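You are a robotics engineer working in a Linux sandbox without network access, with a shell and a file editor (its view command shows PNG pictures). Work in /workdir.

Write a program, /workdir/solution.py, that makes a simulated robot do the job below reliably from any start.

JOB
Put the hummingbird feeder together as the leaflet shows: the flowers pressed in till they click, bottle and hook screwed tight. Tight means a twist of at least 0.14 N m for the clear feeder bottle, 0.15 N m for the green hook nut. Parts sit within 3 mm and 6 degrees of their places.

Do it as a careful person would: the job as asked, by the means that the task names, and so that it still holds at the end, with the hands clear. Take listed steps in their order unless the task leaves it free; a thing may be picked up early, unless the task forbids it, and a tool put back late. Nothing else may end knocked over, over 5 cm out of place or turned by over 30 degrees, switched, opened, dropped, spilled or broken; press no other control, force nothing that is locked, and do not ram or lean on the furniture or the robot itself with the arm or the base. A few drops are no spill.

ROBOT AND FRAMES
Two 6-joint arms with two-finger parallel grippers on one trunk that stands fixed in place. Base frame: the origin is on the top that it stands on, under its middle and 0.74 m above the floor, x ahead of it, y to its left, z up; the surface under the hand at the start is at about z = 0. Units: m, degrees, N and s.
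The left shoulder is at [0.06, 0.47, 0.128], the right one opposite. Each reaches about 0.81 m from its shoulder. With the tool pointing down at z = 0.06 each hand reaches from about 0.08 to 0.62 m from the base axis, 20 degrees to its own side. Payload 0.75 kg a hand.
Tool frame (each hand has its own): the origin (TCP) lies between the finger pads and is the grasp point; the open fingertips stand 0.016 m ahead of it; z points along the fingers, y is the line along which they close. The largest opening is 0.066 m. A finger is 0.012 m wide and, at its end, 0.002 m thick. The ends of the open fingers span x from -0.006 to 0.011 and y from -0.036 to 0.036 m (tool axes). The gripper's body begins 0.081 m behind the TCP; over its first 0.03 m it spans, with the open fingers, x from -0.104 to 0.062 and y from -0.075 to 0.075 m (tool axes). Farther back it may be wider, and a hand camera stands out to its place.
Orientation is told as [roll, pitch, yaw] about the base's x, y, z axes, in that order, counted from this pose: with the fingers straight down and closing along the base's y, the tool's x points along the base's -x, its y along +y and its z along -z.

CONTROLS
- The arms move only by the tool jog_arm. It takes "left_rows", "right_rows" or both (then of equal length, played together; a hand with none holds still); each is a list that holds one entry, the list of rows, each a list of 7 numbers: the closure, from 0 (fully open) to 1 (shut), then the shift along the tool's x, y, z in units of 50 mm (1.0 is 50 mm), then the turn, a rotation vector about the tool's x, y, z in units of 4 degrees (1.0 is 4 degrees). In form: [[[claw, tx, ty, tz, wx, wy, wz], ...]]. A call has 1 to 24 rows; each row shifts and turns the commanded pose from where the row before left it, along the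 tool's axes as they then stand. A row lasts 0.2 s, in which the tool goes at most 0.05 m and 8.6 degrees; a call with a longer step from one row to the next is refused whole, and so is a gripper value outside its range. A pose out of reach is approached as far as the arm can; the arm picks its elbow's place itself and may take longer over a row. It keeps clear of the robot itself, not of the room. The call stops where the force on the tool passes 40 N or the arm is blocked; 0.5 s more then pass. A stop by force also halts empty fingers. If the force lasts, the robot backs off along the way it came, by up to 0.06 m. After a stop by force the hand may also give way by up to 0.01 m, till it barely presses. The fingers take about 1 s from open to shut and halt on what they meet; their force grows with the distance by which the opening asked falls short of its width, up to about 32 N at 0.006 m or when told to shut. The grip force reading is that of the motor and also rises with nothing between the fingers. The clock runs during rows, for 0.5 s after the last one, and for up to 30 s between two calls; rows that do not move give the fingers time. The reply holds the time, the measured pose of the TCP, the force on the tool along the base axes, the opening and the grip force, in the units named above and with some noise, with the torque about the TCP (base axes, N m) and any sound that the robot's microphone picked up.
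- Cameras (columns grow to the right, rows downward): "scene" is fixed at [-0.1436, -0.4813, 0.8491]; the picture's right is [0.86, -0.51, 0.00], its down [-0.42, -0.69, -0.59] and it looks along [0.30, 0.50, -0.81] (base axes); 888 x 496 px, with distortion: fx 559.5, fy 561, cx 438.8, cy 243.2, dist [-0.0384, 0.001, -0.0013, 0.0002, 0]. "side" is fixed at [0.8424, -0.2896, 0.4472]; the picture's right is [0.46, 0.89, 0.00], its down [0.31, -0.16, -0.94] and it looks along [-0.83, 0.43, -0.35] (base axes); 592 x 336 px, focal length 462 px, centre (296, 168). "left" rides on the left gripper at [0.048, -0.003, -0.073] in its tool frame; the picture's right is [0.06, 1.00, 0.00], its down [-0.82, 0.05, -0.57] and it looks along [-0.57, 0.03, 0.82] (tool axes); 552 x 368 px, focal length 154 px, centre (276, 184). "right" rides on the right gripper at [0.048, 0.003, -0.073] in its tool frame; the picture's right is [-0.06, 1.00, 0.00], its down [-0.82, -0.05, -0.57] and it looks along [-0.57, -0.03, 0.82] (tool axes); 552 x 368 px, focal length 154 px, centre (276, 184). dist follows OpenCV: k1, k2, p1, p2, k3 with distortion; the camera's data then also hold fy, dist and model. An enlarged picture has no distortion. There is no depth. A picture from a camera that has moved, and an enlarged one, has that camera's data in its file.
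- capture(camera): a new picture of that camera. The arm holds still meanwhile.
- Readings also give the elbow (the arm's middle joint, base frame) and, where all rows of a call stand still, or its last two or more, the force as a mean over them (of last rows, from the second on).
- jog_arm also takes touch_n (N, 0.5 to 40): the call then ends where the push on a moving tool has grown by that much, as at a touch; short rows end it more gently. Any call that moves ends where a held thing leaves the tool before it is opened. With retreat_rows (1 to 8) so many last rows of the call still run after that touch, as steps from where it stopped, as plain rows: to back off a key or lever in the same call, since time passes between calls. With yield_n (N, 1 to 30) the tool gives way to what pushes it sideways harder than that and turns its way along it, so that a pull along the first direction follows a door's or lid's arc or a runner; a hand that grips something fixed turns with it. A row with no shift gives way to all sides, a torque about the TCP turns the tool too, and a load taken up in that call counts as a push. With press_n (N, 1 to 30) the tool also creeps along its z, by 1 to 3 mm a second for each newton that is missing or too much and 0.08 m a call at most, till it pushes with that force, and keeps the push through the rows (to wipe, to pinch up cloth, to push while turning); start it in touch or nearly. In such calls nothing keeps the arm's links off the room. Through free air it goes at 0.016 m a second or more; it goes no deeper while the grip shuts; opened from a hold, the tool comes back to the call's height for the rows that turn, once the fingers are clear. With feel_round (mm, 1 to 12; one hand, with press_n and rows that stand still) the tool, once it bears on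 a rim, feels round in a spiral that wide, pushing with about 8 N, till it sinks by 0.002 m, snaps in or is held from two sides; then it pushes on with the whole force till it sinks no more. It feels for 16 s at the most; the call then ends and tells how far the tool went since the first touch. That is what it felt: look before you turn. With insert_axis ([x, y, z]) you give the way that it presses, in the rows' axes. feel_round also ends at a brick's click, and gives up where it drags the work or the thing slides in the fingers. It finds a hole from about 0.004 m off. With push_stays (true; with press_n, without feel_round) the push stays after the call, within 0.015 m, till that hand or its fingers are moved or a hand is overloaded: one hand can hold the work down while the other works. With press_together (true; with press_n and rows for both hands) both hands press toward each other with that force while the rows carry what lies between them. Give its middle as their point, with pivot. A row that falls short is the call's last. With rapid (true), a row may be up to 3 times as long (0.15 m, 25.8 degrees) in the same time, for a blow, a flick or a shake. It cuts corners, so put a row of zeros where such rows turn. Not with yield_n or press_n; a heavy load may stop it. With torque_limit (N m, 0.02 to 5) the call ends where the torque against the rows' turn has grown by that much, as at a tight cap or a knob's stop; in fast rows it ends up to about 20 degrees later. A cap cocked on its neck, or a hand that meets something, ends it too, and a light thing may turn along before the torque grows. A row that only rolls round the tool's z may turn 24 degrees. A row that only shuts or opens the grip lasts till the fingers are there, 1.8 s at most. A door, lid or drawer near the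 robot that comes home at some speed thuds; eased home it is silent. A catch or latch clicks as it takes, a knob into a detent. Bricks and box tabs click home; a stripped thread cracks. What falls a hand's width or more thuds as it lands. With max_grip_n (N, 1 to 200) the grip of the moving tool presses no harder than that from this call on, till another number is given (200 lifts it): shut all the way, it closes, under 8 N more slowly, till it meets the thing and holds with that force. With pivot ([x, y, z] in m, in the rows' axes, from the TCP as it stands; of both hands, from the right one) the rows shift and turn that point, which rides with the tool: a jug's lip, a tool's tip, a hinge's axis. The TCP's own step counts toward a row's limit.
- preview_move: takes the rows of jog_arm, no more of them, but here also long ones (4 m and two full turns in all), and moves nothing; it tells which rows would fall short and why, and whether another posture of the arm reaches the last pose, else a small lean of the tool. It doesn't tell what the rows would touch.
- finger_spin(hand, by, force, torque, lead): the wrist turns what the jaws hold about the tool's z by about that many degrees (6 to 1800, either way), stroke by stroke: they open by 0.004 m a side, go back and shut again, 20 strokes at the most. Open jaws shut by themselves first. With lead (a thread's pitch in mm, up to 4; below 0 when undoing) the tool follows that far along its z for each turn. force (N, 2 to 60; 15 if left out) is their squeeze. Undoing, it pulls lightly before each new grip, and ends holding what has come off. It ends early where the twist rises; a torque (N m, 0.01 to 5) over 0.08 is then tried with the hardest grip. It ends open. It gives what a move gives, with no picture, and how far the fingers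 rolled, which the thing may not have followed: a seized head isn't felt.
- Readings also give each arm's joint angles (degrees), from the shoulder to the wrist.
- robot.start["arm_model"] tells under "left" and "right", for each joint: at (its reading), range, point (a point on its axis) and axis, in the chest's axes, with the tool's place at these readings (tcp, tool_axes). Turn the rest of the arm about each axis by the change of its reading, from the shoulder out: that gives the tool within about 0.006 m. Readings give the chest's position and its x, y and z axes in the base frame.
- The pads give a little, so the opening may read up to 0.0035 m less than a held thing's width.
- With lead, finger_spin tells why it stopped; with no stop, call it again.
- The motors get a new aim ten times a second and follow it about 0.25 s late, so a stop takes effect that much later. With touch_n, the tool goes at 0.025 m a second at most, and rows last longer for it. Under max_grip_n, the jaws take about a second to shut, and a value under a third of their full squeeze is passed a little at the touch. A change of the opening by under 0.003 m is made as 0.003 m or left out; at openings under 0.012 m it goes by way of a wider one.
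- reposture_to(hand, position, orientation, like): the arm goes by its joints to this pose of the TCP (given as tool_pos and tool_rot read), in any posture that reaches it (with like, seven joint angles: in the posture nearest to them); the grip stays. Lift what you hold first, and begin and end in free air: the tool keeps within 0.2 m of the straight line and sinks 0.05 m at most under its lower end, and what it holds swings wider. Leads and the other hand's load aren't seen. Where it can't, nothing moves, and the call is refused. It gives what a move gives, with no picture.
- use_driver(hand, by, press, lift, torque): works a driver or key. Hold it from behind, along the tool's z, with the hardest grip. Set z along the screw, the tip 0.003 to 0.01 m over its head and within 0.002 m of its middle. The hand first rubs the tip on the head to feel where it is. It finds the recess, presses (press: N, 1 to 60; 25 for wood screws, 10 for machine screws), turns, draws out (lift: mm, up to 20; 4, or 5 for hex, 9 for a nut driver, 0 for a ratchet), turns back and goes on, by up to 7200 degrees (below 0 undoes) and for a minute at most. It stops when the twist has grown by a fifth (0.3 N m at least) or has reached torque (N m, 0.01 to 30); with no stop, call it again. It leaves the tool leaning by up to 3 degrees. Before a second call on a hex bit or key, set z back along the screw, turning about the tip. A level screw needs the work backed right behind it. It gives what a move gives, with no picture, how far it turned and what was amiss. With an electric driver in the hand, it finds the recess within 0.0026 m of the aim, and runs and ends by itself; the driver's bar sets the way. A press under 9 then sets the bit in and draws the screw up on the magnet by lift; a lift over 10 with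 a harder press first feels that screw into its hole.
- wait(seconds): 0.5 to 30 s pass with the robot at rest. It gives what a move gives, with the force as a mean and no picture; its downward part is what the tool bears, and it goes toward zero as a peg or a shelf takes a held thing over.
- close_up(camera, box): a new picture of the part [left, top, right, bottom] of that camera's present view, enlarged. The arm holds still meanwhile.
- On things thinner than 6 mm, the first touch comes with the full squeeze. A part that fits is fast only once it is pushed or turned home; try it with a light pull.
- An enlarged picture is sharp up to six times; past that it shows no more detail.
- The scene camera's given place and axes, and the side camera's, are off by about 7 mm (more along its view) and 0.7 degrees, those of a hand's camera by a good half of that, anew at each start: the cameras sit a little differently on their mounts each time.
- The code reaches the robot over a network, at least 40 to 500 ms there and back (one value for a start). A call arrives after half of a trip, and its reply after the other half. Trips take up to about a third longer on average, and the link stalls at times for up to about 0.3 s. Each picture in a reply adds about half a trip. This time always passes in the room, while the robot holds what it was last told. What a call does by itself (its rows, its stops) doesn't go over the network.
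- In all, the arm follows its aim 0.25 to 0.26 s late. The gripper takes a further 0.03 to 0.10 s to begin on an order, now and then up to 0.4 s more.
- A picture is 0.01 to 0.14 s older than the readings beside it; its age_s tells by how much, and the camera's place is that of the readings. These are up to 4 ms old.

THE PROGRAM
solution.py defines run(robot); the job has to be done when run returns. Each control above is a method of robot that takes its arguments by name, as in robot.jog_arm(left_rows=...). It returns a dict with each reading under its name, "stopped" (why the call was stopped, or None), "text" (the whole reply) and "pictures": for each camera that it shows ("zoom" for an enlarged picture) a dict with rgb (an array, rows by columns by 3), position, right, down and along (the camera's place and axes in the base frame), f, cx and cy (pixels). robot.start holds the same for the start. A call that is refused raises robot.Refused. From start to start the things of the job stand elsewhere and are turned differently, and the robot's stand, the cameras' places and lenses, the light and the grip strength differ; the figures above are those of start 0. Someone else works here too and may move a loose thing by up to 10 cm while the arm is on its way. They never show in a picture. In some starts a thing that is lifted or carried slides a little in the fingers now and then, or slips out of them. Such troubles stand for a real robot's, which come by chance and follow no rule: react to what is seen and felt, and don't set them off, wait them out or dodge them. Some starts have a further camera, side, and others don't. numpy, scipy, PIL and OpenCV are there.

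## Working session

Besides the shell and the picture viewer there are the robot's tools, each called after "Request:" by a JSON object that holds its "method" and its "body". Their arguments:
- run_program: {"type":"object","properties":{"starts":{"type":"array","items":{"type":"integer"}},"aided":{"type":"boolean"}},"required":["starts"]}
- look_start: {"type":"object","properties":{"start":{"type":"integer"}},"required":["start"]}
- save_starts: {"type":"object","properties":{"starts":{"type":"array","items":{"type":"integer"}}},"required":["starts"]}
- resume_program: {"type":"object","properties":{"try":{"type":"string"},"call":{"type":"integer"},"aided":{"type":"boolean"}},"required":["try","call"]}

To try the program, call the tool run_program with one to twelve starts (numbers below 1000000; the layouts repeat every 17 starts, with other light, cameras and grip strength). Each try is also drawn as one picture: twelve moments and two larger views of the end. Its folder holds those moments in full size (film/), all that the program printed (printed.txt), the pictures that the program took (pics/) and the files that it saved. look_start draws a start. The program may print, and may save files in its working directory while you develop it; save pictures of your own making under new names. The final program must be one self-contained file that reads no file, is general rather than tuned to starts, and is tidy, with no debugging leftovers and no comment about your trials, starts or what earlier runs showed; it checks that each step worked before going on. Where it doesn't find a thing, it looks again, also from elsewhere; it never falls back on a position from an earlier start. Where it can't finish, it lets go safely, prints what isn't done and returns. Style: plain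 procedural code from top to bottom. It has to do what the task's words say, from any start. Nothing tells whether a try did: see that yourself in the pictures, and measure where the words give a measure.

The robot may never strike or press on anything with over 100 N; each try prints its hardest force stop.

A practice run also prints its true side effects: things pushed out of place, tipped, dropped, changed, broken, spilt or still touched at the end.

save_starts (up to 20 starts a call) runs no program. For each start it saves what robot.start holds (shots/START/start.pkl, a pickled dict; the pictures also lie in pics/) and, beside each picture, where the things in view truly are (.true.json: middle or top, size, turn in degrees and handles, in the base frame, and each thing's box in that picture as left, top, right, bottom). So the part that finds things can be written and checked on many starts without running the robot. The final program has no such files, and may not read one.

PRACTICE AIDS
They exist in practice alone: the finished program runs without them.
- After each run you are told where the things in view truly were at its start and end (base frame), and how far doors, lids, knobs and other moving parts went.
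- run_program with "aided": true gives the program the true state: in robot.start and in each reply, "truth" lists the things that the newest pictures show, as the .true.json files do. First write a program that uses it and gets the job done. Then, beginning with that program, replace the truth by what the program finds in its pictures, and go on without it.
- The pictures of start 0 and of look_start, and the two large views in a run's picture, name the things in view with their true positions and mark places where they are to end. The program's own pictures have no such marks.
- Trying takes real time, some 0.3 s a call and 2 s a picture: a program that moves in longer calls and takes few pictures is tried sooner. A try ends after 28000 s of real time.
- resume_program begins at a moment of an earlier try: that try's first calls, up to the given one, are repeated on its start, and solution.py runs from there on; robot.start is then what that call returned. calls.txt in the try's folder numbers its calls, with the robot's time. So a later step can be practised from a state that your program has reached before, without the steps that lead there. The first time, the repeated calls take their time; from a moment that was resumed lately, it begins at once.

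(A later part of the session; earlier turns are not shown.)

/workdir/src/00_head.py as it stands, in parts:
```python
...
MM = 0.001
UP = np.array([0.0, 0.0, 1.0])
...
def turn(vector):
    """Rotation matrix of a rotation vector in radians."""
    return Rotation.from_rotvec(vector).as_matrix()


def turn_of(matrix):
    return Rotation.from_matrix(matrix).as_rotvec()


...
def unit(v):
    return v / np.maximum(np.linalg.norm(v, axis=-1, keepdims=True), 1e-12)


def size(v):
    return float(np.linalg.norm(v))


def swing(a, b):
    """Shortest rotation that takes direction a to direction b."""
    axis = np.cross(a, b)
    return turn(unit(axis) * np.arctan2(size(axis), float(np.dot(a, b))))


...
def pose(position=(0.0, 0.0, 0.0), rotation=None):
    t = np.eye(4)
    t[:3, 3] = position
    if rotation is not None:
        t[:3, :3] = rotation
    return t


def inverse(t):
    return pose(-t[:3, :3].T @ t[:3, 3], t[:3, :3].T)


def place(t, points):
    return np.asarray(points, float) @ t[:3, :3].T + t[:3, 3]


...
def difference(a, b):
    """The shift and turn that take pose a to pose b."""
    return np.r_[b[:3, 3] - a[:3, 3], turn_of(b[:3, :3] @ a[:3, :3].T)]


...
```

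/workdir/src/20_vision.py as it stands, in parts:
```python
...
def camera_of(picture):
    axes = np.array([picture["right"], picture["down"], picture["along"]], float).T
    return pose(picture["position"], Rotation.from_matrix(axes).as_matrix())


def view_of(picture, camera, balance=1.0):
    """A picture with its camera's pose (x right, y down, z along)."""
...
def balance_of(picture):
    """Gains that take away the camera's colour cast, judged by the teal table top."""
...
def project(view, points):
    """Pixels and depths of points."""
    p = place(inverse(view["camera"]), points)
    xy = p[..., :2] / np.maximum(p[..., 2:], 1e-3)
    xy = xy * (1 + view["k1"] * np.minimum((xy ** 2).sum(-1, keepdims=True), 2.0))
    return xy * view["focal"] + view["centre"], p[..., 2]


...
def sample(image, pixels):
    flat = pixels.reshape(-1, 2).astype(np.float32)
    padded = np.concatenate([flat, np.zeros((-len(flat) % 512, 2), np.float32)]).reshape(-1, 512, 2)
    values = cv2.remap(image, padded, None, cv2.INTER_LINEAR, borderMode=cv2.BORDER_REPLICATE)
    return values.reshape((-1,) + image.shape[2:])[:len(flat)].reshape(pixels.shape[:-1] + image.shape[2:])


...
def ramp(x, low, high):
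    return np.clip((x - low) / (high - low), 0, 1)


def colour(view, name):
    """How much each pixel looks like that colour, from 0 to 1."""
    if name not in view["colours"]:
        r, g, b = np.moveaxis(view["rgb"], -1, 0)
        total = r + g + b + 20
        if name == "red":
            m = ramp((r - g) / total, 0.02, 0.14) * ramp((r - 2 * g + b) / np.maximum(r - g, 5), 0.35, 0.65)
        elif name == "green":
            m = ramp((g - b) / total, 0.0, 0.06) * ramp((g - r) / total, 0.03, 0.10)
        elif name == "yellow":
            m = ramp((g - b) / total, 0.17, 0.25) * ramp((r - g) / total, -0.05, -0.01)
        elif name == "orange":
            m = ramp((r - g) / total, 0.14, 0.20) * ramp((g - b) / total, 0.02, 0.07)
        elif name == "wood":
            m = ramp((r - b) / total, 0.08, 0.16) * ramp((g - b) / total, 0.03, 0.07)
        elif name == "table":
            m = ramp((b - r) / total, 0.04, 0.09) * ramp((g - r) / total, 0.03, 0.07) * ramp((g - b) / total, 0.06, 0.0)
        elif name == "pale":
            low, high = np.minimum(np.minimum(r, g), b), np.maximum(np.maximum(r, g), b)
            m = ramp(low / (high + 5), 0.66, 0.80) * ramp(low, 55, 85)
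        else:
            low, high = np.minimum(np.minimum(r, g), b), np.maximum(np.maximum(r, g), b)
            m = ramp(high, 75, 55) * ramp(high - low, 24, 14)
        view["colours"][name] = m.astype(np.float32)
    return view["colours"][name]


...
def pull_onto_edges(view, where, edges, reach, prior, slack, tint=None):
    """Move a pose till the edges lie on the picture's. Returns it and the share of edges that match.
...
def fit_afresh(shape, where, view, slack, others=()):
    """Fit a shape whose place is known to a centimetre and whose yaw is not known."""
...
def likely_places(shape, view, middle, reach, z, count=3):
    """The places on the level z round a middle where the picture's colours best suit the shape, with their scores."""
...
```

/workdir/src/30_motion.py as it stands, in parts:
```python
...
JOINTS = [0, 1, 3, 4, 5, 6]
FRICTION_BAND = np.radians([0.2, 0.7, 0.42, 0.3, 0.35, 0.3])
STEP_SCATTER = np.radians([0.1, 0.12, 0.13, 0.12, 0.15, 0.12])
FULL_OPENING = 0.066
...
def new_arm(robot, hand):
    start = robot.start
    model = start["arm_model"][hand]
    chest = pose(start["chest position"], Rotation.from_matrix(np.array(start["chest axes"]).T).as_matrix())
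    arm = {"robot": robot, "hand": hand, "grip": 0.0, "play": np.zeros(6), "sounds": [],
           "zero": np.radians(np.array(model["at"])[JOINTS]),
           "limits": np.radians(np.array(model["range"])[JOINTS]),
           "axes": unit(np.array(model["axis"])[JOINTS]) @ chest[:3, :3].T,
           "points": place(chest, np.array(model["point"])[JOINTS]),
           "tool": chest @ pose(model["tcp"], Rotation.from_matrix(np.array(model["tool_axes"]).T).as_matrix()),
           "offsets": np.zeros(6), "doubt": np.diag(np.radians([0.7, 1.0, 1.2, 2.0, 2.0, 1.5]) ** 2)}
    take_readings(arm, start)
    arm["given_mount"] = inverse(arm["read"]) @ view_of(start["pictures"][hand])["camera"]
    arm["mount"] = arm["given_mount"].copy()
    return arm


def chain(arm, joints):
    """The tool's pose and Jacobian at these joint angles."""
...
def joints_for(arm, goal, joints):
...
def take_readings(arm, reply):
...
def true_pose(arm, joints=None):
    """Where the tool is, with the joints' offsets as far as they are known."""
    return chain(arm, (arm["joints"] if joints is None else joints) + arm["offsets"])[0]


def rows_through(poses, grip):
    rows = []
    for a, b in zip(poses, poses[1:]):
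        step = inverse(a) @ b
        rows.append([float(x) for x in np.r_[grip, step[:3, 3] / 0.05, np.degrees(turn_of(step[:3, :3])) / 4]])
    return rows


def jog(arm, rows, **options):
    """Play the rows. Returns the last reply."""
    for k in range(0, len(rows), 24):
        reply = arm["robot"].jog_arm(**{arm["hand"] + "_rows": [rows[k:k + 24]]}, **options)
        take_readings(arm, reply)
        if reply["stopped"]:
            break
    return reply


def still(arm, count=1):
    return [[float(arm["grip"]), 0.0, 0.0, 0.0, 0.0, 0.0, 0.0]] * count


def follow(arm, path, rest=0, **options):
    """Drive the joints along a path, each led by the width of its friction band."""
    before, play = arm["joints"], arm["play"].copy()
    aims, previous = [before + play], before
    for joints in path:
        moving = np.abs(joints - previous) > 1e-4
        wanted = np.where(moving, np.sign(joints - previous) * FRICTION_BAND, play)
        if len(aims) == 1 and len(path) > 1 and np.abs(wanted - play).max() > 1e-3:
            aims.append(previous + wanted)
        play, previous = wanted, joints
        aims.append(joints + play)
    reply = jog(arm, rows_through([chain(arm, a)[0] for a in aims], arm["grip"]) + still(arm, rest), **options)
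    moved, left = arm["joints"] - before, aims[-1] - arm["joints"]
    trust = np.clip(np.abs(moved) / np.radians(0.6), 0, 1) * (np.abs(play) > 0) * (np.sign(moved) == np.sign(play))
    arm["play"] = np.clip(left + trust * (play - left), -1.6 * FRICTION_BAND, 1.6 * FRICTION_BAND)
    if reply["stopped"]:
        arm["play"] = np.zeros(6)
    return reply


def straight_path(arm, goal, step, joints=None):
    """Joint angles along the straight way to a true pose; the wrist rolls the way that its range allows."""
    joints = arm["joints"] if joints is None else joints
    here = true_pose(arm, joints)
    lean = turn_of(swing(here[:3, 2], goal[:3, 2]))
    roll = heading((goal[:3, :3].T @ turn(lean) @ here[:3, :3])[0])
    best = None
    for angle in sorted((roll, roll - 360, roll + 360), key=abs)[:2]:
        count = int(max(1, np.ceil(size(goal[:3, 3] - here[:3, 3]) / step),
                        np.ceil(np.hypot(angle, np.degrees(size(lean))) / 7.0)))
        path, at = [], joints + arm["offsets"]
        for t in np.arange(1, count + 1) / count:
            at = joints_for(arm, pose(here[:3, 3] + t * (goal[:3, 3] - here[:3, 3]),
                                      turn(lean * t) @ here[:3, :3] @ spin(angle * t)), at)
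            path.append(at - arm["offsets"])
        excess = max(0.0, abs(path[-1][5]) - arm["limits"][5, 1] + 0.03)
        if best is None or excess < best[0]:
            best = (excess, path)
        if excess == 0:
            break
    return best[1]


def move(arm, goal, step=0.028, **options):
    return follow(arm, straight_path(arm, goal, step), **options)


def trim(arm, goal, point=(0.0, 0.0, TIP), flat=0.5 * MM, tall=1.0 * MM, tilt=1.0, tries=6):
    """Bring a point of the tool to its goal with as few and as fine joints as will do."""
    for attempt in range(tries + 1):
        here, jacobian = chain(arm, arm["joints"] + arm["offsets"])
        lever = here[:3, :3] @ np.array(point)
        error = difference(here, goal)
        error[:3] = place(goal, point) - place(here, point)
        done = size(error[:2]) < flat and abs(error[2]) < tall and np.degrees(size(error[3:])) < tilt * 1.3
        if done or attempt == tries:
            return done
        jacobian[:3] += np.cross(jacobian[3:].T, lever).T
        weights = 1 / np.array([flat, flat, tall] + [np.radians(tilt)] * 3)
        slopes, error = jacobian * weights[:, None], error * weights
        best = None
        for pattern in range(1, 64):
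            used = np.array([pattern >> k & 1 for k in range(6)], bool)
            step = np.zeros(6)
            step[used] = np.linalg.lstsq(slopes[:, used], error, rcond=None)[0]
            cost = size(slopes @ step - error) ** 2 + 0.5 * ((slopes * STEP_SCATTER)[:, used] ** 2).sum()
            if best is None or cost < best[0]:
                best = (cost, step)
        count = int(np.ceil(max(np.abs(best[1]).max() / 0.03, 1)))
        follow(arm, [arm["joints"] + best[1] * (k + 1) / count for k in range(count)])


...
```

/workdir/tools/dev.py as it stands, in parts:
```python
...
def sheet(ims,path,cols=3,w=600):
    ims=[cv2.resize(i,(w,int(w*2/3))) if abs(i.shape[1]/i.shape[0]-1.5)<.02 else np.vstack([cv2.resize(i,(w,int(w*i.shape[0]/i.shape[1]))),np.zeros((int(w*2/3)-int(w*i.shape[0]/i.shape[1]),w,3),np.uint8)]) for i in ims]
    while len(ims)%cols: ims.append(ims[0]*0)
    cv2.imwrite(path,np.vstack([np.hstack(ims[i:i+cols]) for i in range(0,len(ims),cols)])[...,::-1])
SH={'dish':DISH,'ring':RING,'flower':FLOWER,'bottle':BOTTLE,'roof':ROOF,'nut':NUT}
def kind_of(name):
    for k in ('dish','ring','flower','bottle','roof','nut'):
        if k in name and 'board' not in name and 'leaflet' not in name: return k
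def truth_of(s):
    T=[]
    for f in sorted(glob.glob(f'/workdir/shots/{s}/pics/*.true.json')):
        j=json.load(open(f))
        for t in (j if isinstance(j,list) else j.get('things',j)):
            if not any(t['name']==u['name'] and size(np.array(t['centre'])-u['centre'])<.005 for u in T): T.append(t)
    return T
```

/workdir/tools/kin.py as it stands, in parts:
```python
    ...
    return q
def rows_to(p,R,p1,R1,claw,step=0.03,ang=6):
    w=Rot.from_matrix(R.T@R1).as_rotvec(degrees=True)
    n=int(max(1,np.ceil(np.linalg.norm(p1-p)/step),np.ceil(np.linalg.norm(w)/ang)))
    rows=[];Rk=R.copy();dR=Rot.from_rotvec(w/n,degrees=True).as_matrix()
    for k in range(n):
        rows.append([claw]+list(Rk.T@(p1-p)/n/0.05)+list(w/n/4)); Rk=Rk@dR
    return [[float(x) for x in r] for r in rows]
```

```bash
cd /workdir
python3 - <<'E'
m=open('/workdir/src/30_motion.py').read()
m=m.replace('''FRICTION_BAND = np.radians([0.2, 0.7, 0.42, 0.3, 0.35, 0.3])
STEP_SCATTER = np.radians([0.1, 0.12, 0.13, 0.12, 0.15, 0.12])''','''FRICTION_BAND = np.radians([0.17, 0.78, 0.25, 0.06, 0.08, 0.05])
STAYS_STUCK = np.array([1.0, 1.0, 0.3, 0.0, 0.0, 0.0])
STEP_SCATTER = np.radians([0.1, 0.14, 0.18, 0.08, 0.08, 0.08])''')
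m=m.replace('''arm = {"robot": robot, "hand": hand, "grip": 0.0, "play": np.zeros(6), "sounds": [],''','''arm = {"robot": robot, "hand": hand, "grip": 0.0, "play": np.zeros(6), "held": None, "heard": "",''')
m=m.replace('''    arm["given_mount"] = inverse(arm["read"]) @ view_of(start["pictures"][hand])["camera"]
    arm["mount"] = arm["given_mount"].copy()
''','''    arm["given_mount"] = inverse(arm["read"]) @ camera_of(start["pictures"][hand])
    arm.update(mount=arm["given_mount"], levelled_at=arm["joints"], balance=balance_of(start["pictures"][hand]),
               wide=view_of(start["pictures"][hand], np.eye(4)))
''')
a=m.index('def rows_through('); b=m.index('def still(')
m=m[:a]+'''def rows_through(poses, grip):
    rows = []
    for a, b in zip(poses, poses[1:]):
        shift, rotation = (inverse(a) @ b)[:3, 3], turn_of((inverse(a) @ b)[:3, :3])
        count = int(max(size(shift) / 0.048, np.degrees(size(rotation)) / 8.4)) + 1
        for k in range(count):
            step = turn(-rotation * k / count) @ shift / count
            rows.append([float(x) for x in np.r_[grip, step / 0.05, np.degrees(rotation) / count / 4]])
    return rows


def jog(arm, rows, **options):
    """Play the rows. Returns the last reply."""
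    for k in range(0, len(rows), 24):
        reply = arm["robot"].jog_arm(**{arm["hand"] + "_rows": [rows[k:k + 24]]}, **options)
        take_readings(arm, reply)
        arm["heard"] += reply["text"]
        if reply["stopped"]:
            break
    return reply


'''+m[b:]
a=m.index('def follow('); b=m.index('def straight_path(')
m=m[:a]+'''def follow(arm, path, rest=2, **options):
    """Drive the joints along a path, each led by the width of its friction band."""
    before, play = arm["joints"], arm["play"]
    aims, previous = [before + play], before
    for joints in path:
        wanted = np.where(np.abs(joints - previous) > 1e-4, np.sign(joints - previous) * FRICTION_BAND, play * STAYS_STUCK)
        if len(aims) == 1 and len(path) > 1 and np.abs(wanted - play).max() > 5e-3:
            aims.append(previous + wanted)
        play, previous = wanted, joints
        aims.append(joints + play)
    reply = jog(arm, rows_through([chain(arm, a)[0] for a in aims], arm["grip"]) + still(arm, rest), **options)
    left, far = aims[-1] - arm["joints"], ramp(np.degrees(np.abs(arm["joints"] - before).max()), 2.0, 8.0)
    arm["play"] = np.clip(left + far * (play - left), -FRICTION_BAND - 0.005, FRICTION_BAND + 0.005) * (not reply["stopped"])
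    return reply


'''+m[b:]
m=m.replace("np.degrees(size(lean))) / 7.0","np.degrees(size(lean))) / 6.8")
m=m.replace("flat=0.5 * MM, tall=1.0 * MM, tilt=1.0, tries=6","flat=0.6 * MM, tall=1.2 * MM, tilt=1.0, tries=4")
m=m.replace("step=0.028","step=0.03")
open('/workdir/src/30_motion.py','w').write(m)
E
cat > src/40_eye.py <<'E'

# ---------------------------------------------------------------- seeing with a hand's camera

HELD_SLACK = (3 * MM, 3 * MM, 3 * MM, 4.0, 4.0, 8.0)


def finger_corners(width, side):
    """Corners of a finger's pointed end and of its broad root, in the tool's frame."""
    end = np.array([(-1.7, 0, 16), (8.5, 0, 16), (8.5, 1.4, 16), (17, 21.6, -29), (-17.5, 4, -29), (-17.5, 22, -29)])
    root = np.array([(15, 20, -28), (15, 55, -33), (15, 55, -55), (-17.5, 3, -29), (-17.5, 1, -68), (-40, 60, -50)])
    return [(corners * MM + [0, width / 2, 0]) * [1, side, 1] for corners in (end, root)]


def look(arm, around=None):
    """A new view from the hand's camera, enlarged round these points if any are given."""
    hand = arm["hand"]
    if around is None:
        picture = arm["robot"].capture(camera=hand)["pictures"][hand]
    else:
        pixels = project(arm["wide"], place(inverse(true_pose(arm) @ arm["mount"]), around))[0]
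        picture = arm["robot"].close_up(camera=hand, box=box_round(arm["wide"], pixels))["pictures"]["zoom"]
    joints = joints_for(arm, camera_of(picture) @ inverse(arm["given_mount"]), arm["joints"])
    arm["play"] = np.clip(arm["play"] + arm["joints"] - joints, -FRICTION_BAND - 0.005, FRICTION_BAND + 0.005)
    arm["joints"] = joints
    view = view_of(picture, arm["mount"], arm["balance"])
    for corners in finger_corners(arm["width"], 1) + finger_corners(arm["width"], -1):
        cv2.fillConvexPoly(view["hidden"], cv2.convexHull(np.int32(np.clip(project(view, corners)[0], -5e3, 5e3))), 1.0)
    view["hidden"] = cv2.dilate(view["hidden"], np.ones((3, 3)), iterations=int(1 + view["focal"][0] / 200))
    view["camera"] = true_pose(arm) @ arm["mount"]
    return view


def box_round(wide, pixels):
    """A box of the picture's own proportions that holds these pixels, as far as the picture does."""
    whole = np.array(wide["rgb"].shape[1::-1], float)
    low, high = np.clip(pixels.min(0), 0, whole), np.clip(pixels.max(0), 0, whole)
    half = whole / 2 * np.clip(((high - low) / whole).max(), 1 / 6, 0.95)
    middle = np.clip((low + high) / 2, half, whole - half)
    return [int(round(x)) for x in np.r_[middle - half, middle + half]]


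def extent(shape, where, margin=6 * MM):
    """Points that enclose a part."""
    points = shape["edges"][::3, :3]
    return place(where, points + unit(points - points.mean(0)) * margin)


def finger_edges(width):
    rows = []
    for side in (1, -1):
        for a, b in (((-1.67, 0, 16), (8.44, 0, 16)), ((-1.67, 0, 16), (-12.2, 2.7, -14)),
                     ((8.44, 1.33, 16), (13.2, 12.6, -9))):
            a, b = [(np.array(p) * MM + [0, width / 2, 0]) * [1, side, 1] for p in (a, b)]
            rows += [np.r_[a + (b - a) * t, unit(b - a), np.array([0.003, side * (width / 2 + 0.005), 0.0])]
                     for t in np.linspace(0.12, 0.88, 14)]
    return np.split(np.array(rows), 3, axis=1)


def find_mount(arm):
    """Find where the camera sits on the hand from where it sees the open fingertips."""
    points, along, core = finger_edges(arm["width"])
    view = look(arm, place(true_pose(arm), np.vstack([points + 0.008, points - 0.008])))
    view.update(camera=arm["given_mount"], hidden=view["hidden"] * 0)
    across = unit(np.cross(along, points - view["camera"][:3, 3]))
    across *= np.sign(((points - core) * across).sum(1, keepdims=True))
    steps = np.arange(-12, 12.1, 1.5) * MM
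    shifts = np.stack(np.meshgrid(steps, steps, steps), -1).reshape(-1, 1, 3)
    light = view["root"].mean(-1)
    outer, inner = [sample(light, project(view, points + shifts + across * side * 1.3 * MM)[0]) for side in (1, -1)]
    where = pose(shifts[np.clip(outer - inner, -1, 2).mean(1).argmax(), 0])
    edges = {"points": points, "along": along, "across": across, "kind": np.zeros(len(points))}
    for reach in (2.5, 1.5, 0.8):
        where, share = pull_onto_edges(view, where, edges, reach * MM, np.eye(4), (0.01, 0.01, 0.01, 0.15, 0.15, 0.3))
    if share > 0.6:
        arm["mount"] = inverse(where) @ arm["given_mount"]
    return share > 0.6


def level(arm, shape, where, height):
    """Learn the joints' offsets from a part that stands upright at a known height. Returns its corrected pose."""
    tool, jacobian = chain(arm, arm["joints"] + arm["offsets"])
    gone = np.abs(arm["joints"] - arm["levelled_at"])[:5].max()
    arm["doubt"] = arm["doubt"] + np.eye(6) * (np.radians(0.03) + 0.008 * gone) ** 2
    rise = jacobian[2] + np.cross(jacobian[3:].T, where[:3, 3] - tool[:3, 3])[:, 2]
    slopes = np.vstack([jacobian[3:5], rise])
    wrong = np.r_[turn_of(swing(where[:3, 2], UP))[:2], height - where[2, 3]]
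    tilt_noise = np.radians(shape["level"][0] or 90.0)
    noise = np.diag([tilt_noise, tilt_noise, shape["level"][1]]) ** 2
    gain = arm["doubt"] @ slopes.T @ np.linalg.inv(slopes @ arm["doubt"] @ slopes.T + noise)
    arm.update(offsets=arm["offsets"] + gain @ wrong, doubt=arm["doubt"] - gain @ slopes @ arm["doubt"],
               levelled_at=arm["joints"])
    return true_pose(arm) @ inverse(tool) @ where


def slack_for(arm, shape, sideways):
    """How far a standing part may seem to be from where it is expected, by how well the arm is known."""
    jacobian = chain(arm, arm["joints"] + arm["offsets"])[1]
    spread = np.sqrt(np.diag(jacobian @ arm["doubt"] @ jacobian.T))
    tilt = np.degrees(spread[3:5].max()) + (1.0 if shape["level"][0] else 0.3)
    return sideways, sideways, spread[2] + 3 * MM, tilt, tilt, 20.0


def held_parts(arm):
    return [(arm["held"][0], true_pose(arm) @ arm["held"][1])] if arm["held"] else []
E
cat > /tmp/t3.py <<'E'
exec(open('/workdir/tools/dev.py').read())
M=pickle.load(open('/workdir/tools/mounts.pkl','rb'))
class R: pass
for s in (2,14):
    st,LOG,PICS=pickle.load(open(f'/workdir/runs/007_start{s}/log.pkl','rb'))
    for tag,h,w,p,rd in PICS:
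        if tag!='tips': continue
        r=R(); r.start=st; r.close_up=lambda camera,box:{'pictures':{'zoom':p}}
        a=new_arm(r,h); a['width']=w; ok=find_mount(a)
        print(s,h,w,ok,difference(a['given_mount'],a['mount'])*[1e3,1e3,1e3,57,57,57],difference(a['given_mount'],M[s,h])*[1e3,1e3,1e3,57,57,57])
        if h=='left' and w>.06:
            v=look(a); 
r.capture=lambda camera:{'pictures':{camera:st['pictures'][camera]}}
a['width']=.066; v=look(a); im=v['rgb'].copy(); im[...,0]+=v['hidden']*70
v2=look(a,np.zeros((1,3))) ; a['width']=.022; v2=look(a,np.zeros((1,3))); im2=v2['rgb'].copy(); im2[...,0]+=v2['hidden']*70
sheet([np.clip(i,0,255).astype(np.uint8) for i in (im,im2)],'/workdir/pics/a.png',2)
E
python3 /tmp/t3.py
```

```text
2 right 0.0659 True [ 6.4  -1.17 -2.28 -0.01  0.    0.08] [ 6.24 -0.94 -2.46  0.1   0.27  0.06]
2 right 0.0441 True [ 6.58 -1.17 -2.7  -0.01  0.    0.06] [ 6.24 -0.94 -2.46  0.1   0.27  0.06]
2 right 0.0218 True [ 6.08 -1.2  -1.71 -0.01  0.    0.03] [ 6.24 -0.94 -2.46  0.1   0.27  0.06]
2 left 0.0659 True [-4.22  2.51  0.44  0.02  0.   -0.14] [-4.45  2.64 -0.46  0.13  0.23 -0.19]Traceback (most recent call last):
  File "/tmp/t3.py", line 12, in <module>
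    v=look(a);
  File "/workdir/src/40_eye.py", line 18, in look
    picture = arm["robot"].capture(camera=hand)["pictures"][hand]
              ^^^^^^^^^^^^^^^^^^^^
AttributeError: 'R' object has no attribute 'capture'
```

View /workdir/pics/a.png

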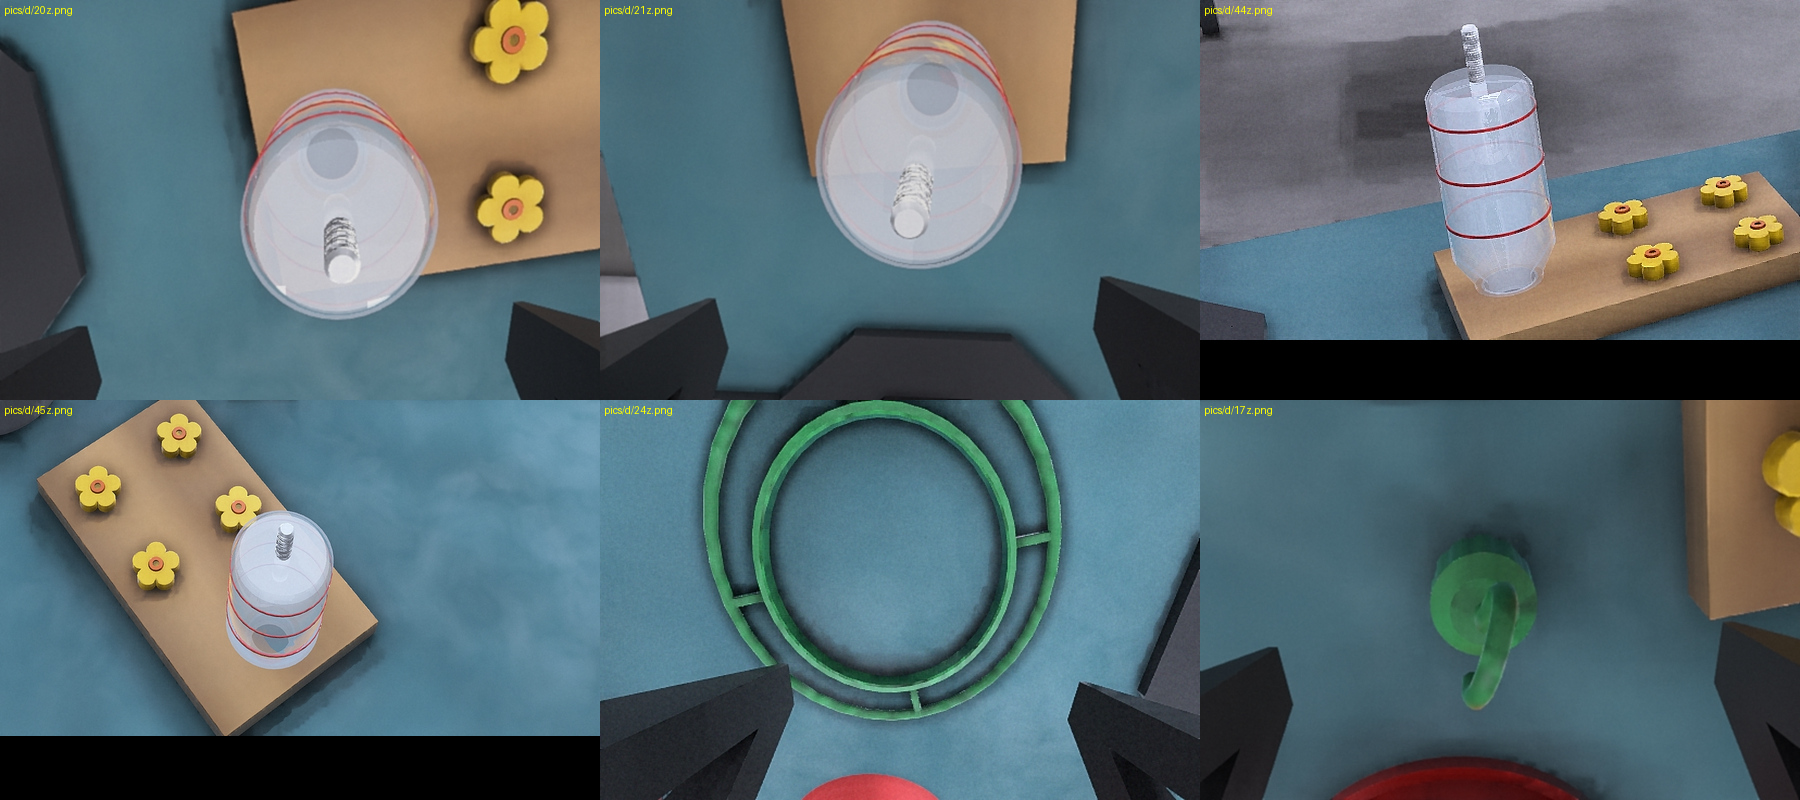

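```bash
cd /workdir && sed -i "/if h=='left' and w>.06:/,+1d" /tmp/t3.py && python3 /tmp/t3.py | tail -8
```

```text
2 left 0.0441 True [-4.1   2.53 -0.03  0.02  0.   -0.12] [-4.45  2.64 -0.46  0.13  0.23 -0.19]
2 left 0.0218 True [-4.43  2.58  0.79  0.01  0.   -0.06] [-4.45  2.64 -0.46  0.13  0.23 -0.19]
14 right 0.0659 True [ 1.21 -3.16  7.66  0.02  0.   -0.08] [ 0.52 -2.37  1.69  0.5   0.52 -0.16]
14 right 0.044 True [ 1.26 -3.09  7.48  0.02  0.   -0.06] [ 0.52 -2.37  1.69  0.5   0.52 -0.16]
14 right 0.0221 True [ 1.52 -3.04  6.91  0.01  0.   -0.04] [ 0.52 -2.37  1.69  0.5   0.52 -0.16]
14 left 0.0659 True [-6.05 -2.69  0.98  0.02  0.   -0.13] [-5.95 -2.12 -1.83  0.41  0.08  0.06]
14 left 0.044 True [-5.98 -2.65  0.76  0.02  0.   -0.11] [-5.95 -2.12 -1.83  0.41  0.08  0.06]
14 left 0.0221 True [-5.67 -2.66 -0.07  0.02  0.   -0.07] [-5.95 -2.12 -1.83  0.41  0.08  0.06]
```

View /workdir/pics/a.png

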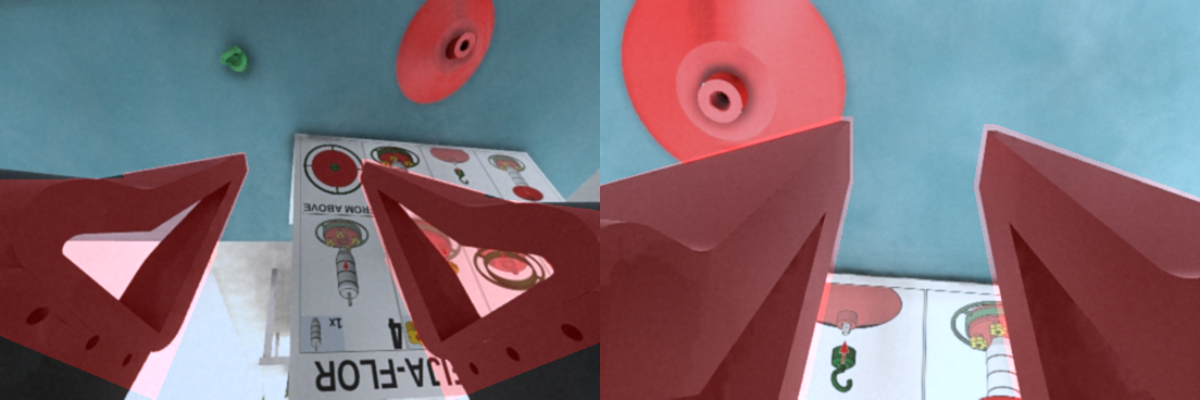

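```bash
cd /workdir && sed -i 's/root = np.array(\[(15, 20, -28), (15, 55, -33), (15, 55, -55)/root = np.array([(17, 20, -28), (17, 55, -33), (17, 55, -55)/' src/40_eye.py && sed -i 's/m = ramp((g - b) \/ total, 0.17, 0.25) \* ramp((r - g) \/ total, -0.05, -0.01)/m = ramp((g - b) \/ total, 0.135, 0.2) * ramp((r - g) \/ total, -0.07, -0.03)/' src/20_vision.py && cat > /tmp/t1.py <<'E'
exec(open('/workdir/tools/dev.py').read())
for s in range(17):
    st=pickle.load(open(f'/workdir/shots/{s}/start.pkl','rb')); T=truth_of(s)
    p=st['pictures']['scene']; v=view_of(p,camera_of(p),balance_of(p)); line=f'{s:2d} '
    for k,sh in SH.items():
        if k=='ring': continue
        c=likely_places(sh,v,(0.15,0),0.42,sh['rest'],5 if k=='flower' else 2 if k in('dish','roof') else 3)
        tr=[np.array(t['centre'][:2]) for t in T if kind_of(t['name'])==k]
        line+=f'|{k[:2]} '
        for sc,x in c:
            line+=f"{sc*100:.0f}"
            if k!='flower':
                w,share=fit_afresh(sh,pose(x),v,(.02,.02,.01,1,1,20)); line+=f"/{share*100:.0f}"
            line+='* ' if tr and min(size(x[:2]-q) for q in tr)<0.035 else ' '
    print(line)
E
time python3 /tmp/t1.py
```

```text
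 0 |di 100/70* 100/28 |fl 96* 96* 88* 78* 4 |bo 96/58* 63/14 62/1 |ro 100/93* 100/60 |nu 97/82* 72/43 66/37 
 1 |di 98/68* 97/29 |fl 87* 76* 67* 56* 1 |bo 80/18 79/64* 76/64* |ro 99/91* 95/47 |nu 97/88* 82/48 74/50 
 2 |di 100/67* 100/33 |fl 99* 98* 98* 90* 0 |bo 99/44* 59/20 56/21 |ro 100/66 100/84* |nu 94/69* 73/43 70/49 
 3 |di 100/73* 61/30 |fl 99* 99* 98* 97* 11 |bo 85/53* 68/23 68/37 |ro 100/53 57/51* |nu 98/81* 66/56 60/65 
 4 |di 100/75* 61/23 |fl 96* 95* 77* 0 0 |bo 85/12 71/56* 70/35 |ro 99/60 59/66* |nu 94/77* 69/41 68/37 
 5 |di 100/68* 100/27 |fl 97* 96* 87* 86* 0 |bo 96/57* 57/18 57/30 |ro 100/52 100/87* |nu 94/91* 84/51 72/65 
 6 |di 100/80* 62/23 |fl 100* 100* 98* 97* 21 |bo 86/79* 66/18 65/78* |ro 100/57 61/47* |nu 100/92* 69/33 60/39 
 7 |di 100/67* 99/30 |fl 95* 94* 71* 60* 5 |bo 84/61* 70/61 64/23 |ro 100/42 96/84* |nu 96/77* 74/30 73/44 
 8 |di 100/69* 99/26 |fl 78* 71* 70* 61* 0 |bo 84/57* 78/55* 65/14 |ro 99/91* 99/52 |nu 96/84* 82/45 70/47 
 9 |di 100/71* 99/25 |fl 85* 83* 78* 75* 8 |bo 84/72* 70/26 70/73 |ro 100/53 100/89* |nu 93/81* 83/39 65/54 
10 |di 100/66* 100/26 |fl 98* 90* 79* 58* 4 |bo 88/61* 74/15 70/22 |ro 100/58 100/88* |nu 92/88* 83/46 73/49 
11 |di 100/30 100/66* |fl 98* 97* 66* 41* 16 |bo 68/20 66/18 61/8 |ro 100/94* 100/53 |nu 94/82* 68/34 64/43 
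12 |di 100/65* 100/33 |fl 97* 96* 74* 67* 0 |bo 99/38* 67/29 66/15 |ro 100/57 100/91* |nu 96/79* 74/60 68/47 
13 |di 100/72* 97/30 |fl 86* 76* 71* 44* 11 |bo 85/71* 76/12 73/72 |ro 99/43 98/92 |nu 95/83* 79/47 69/57 
14 |di 99/75* 98/24 |fl 92* 91* 89* 84* 0 |bo 84/65* 77/21 70/61 |ro 99/94* 99/56 |nu 96/84* 86/49 57/47 
15 |di 100/70* 98/30 |fl 96* 96* 79* 58* 0 |bo 82/12 71/71 70/9 |ro 100/53 92/79* |nu 95/91* 66/54 62/54 
16 |di 100/29 98/70* |fl 97* 95* 26* 11 0 |bo 74/13 71/14 66/16 |ro 100/83* 96/46 |nu 97/84* 70/30 69/32 
real	0m12.441s
user	0m12.459s
sys	0m0.088s
```

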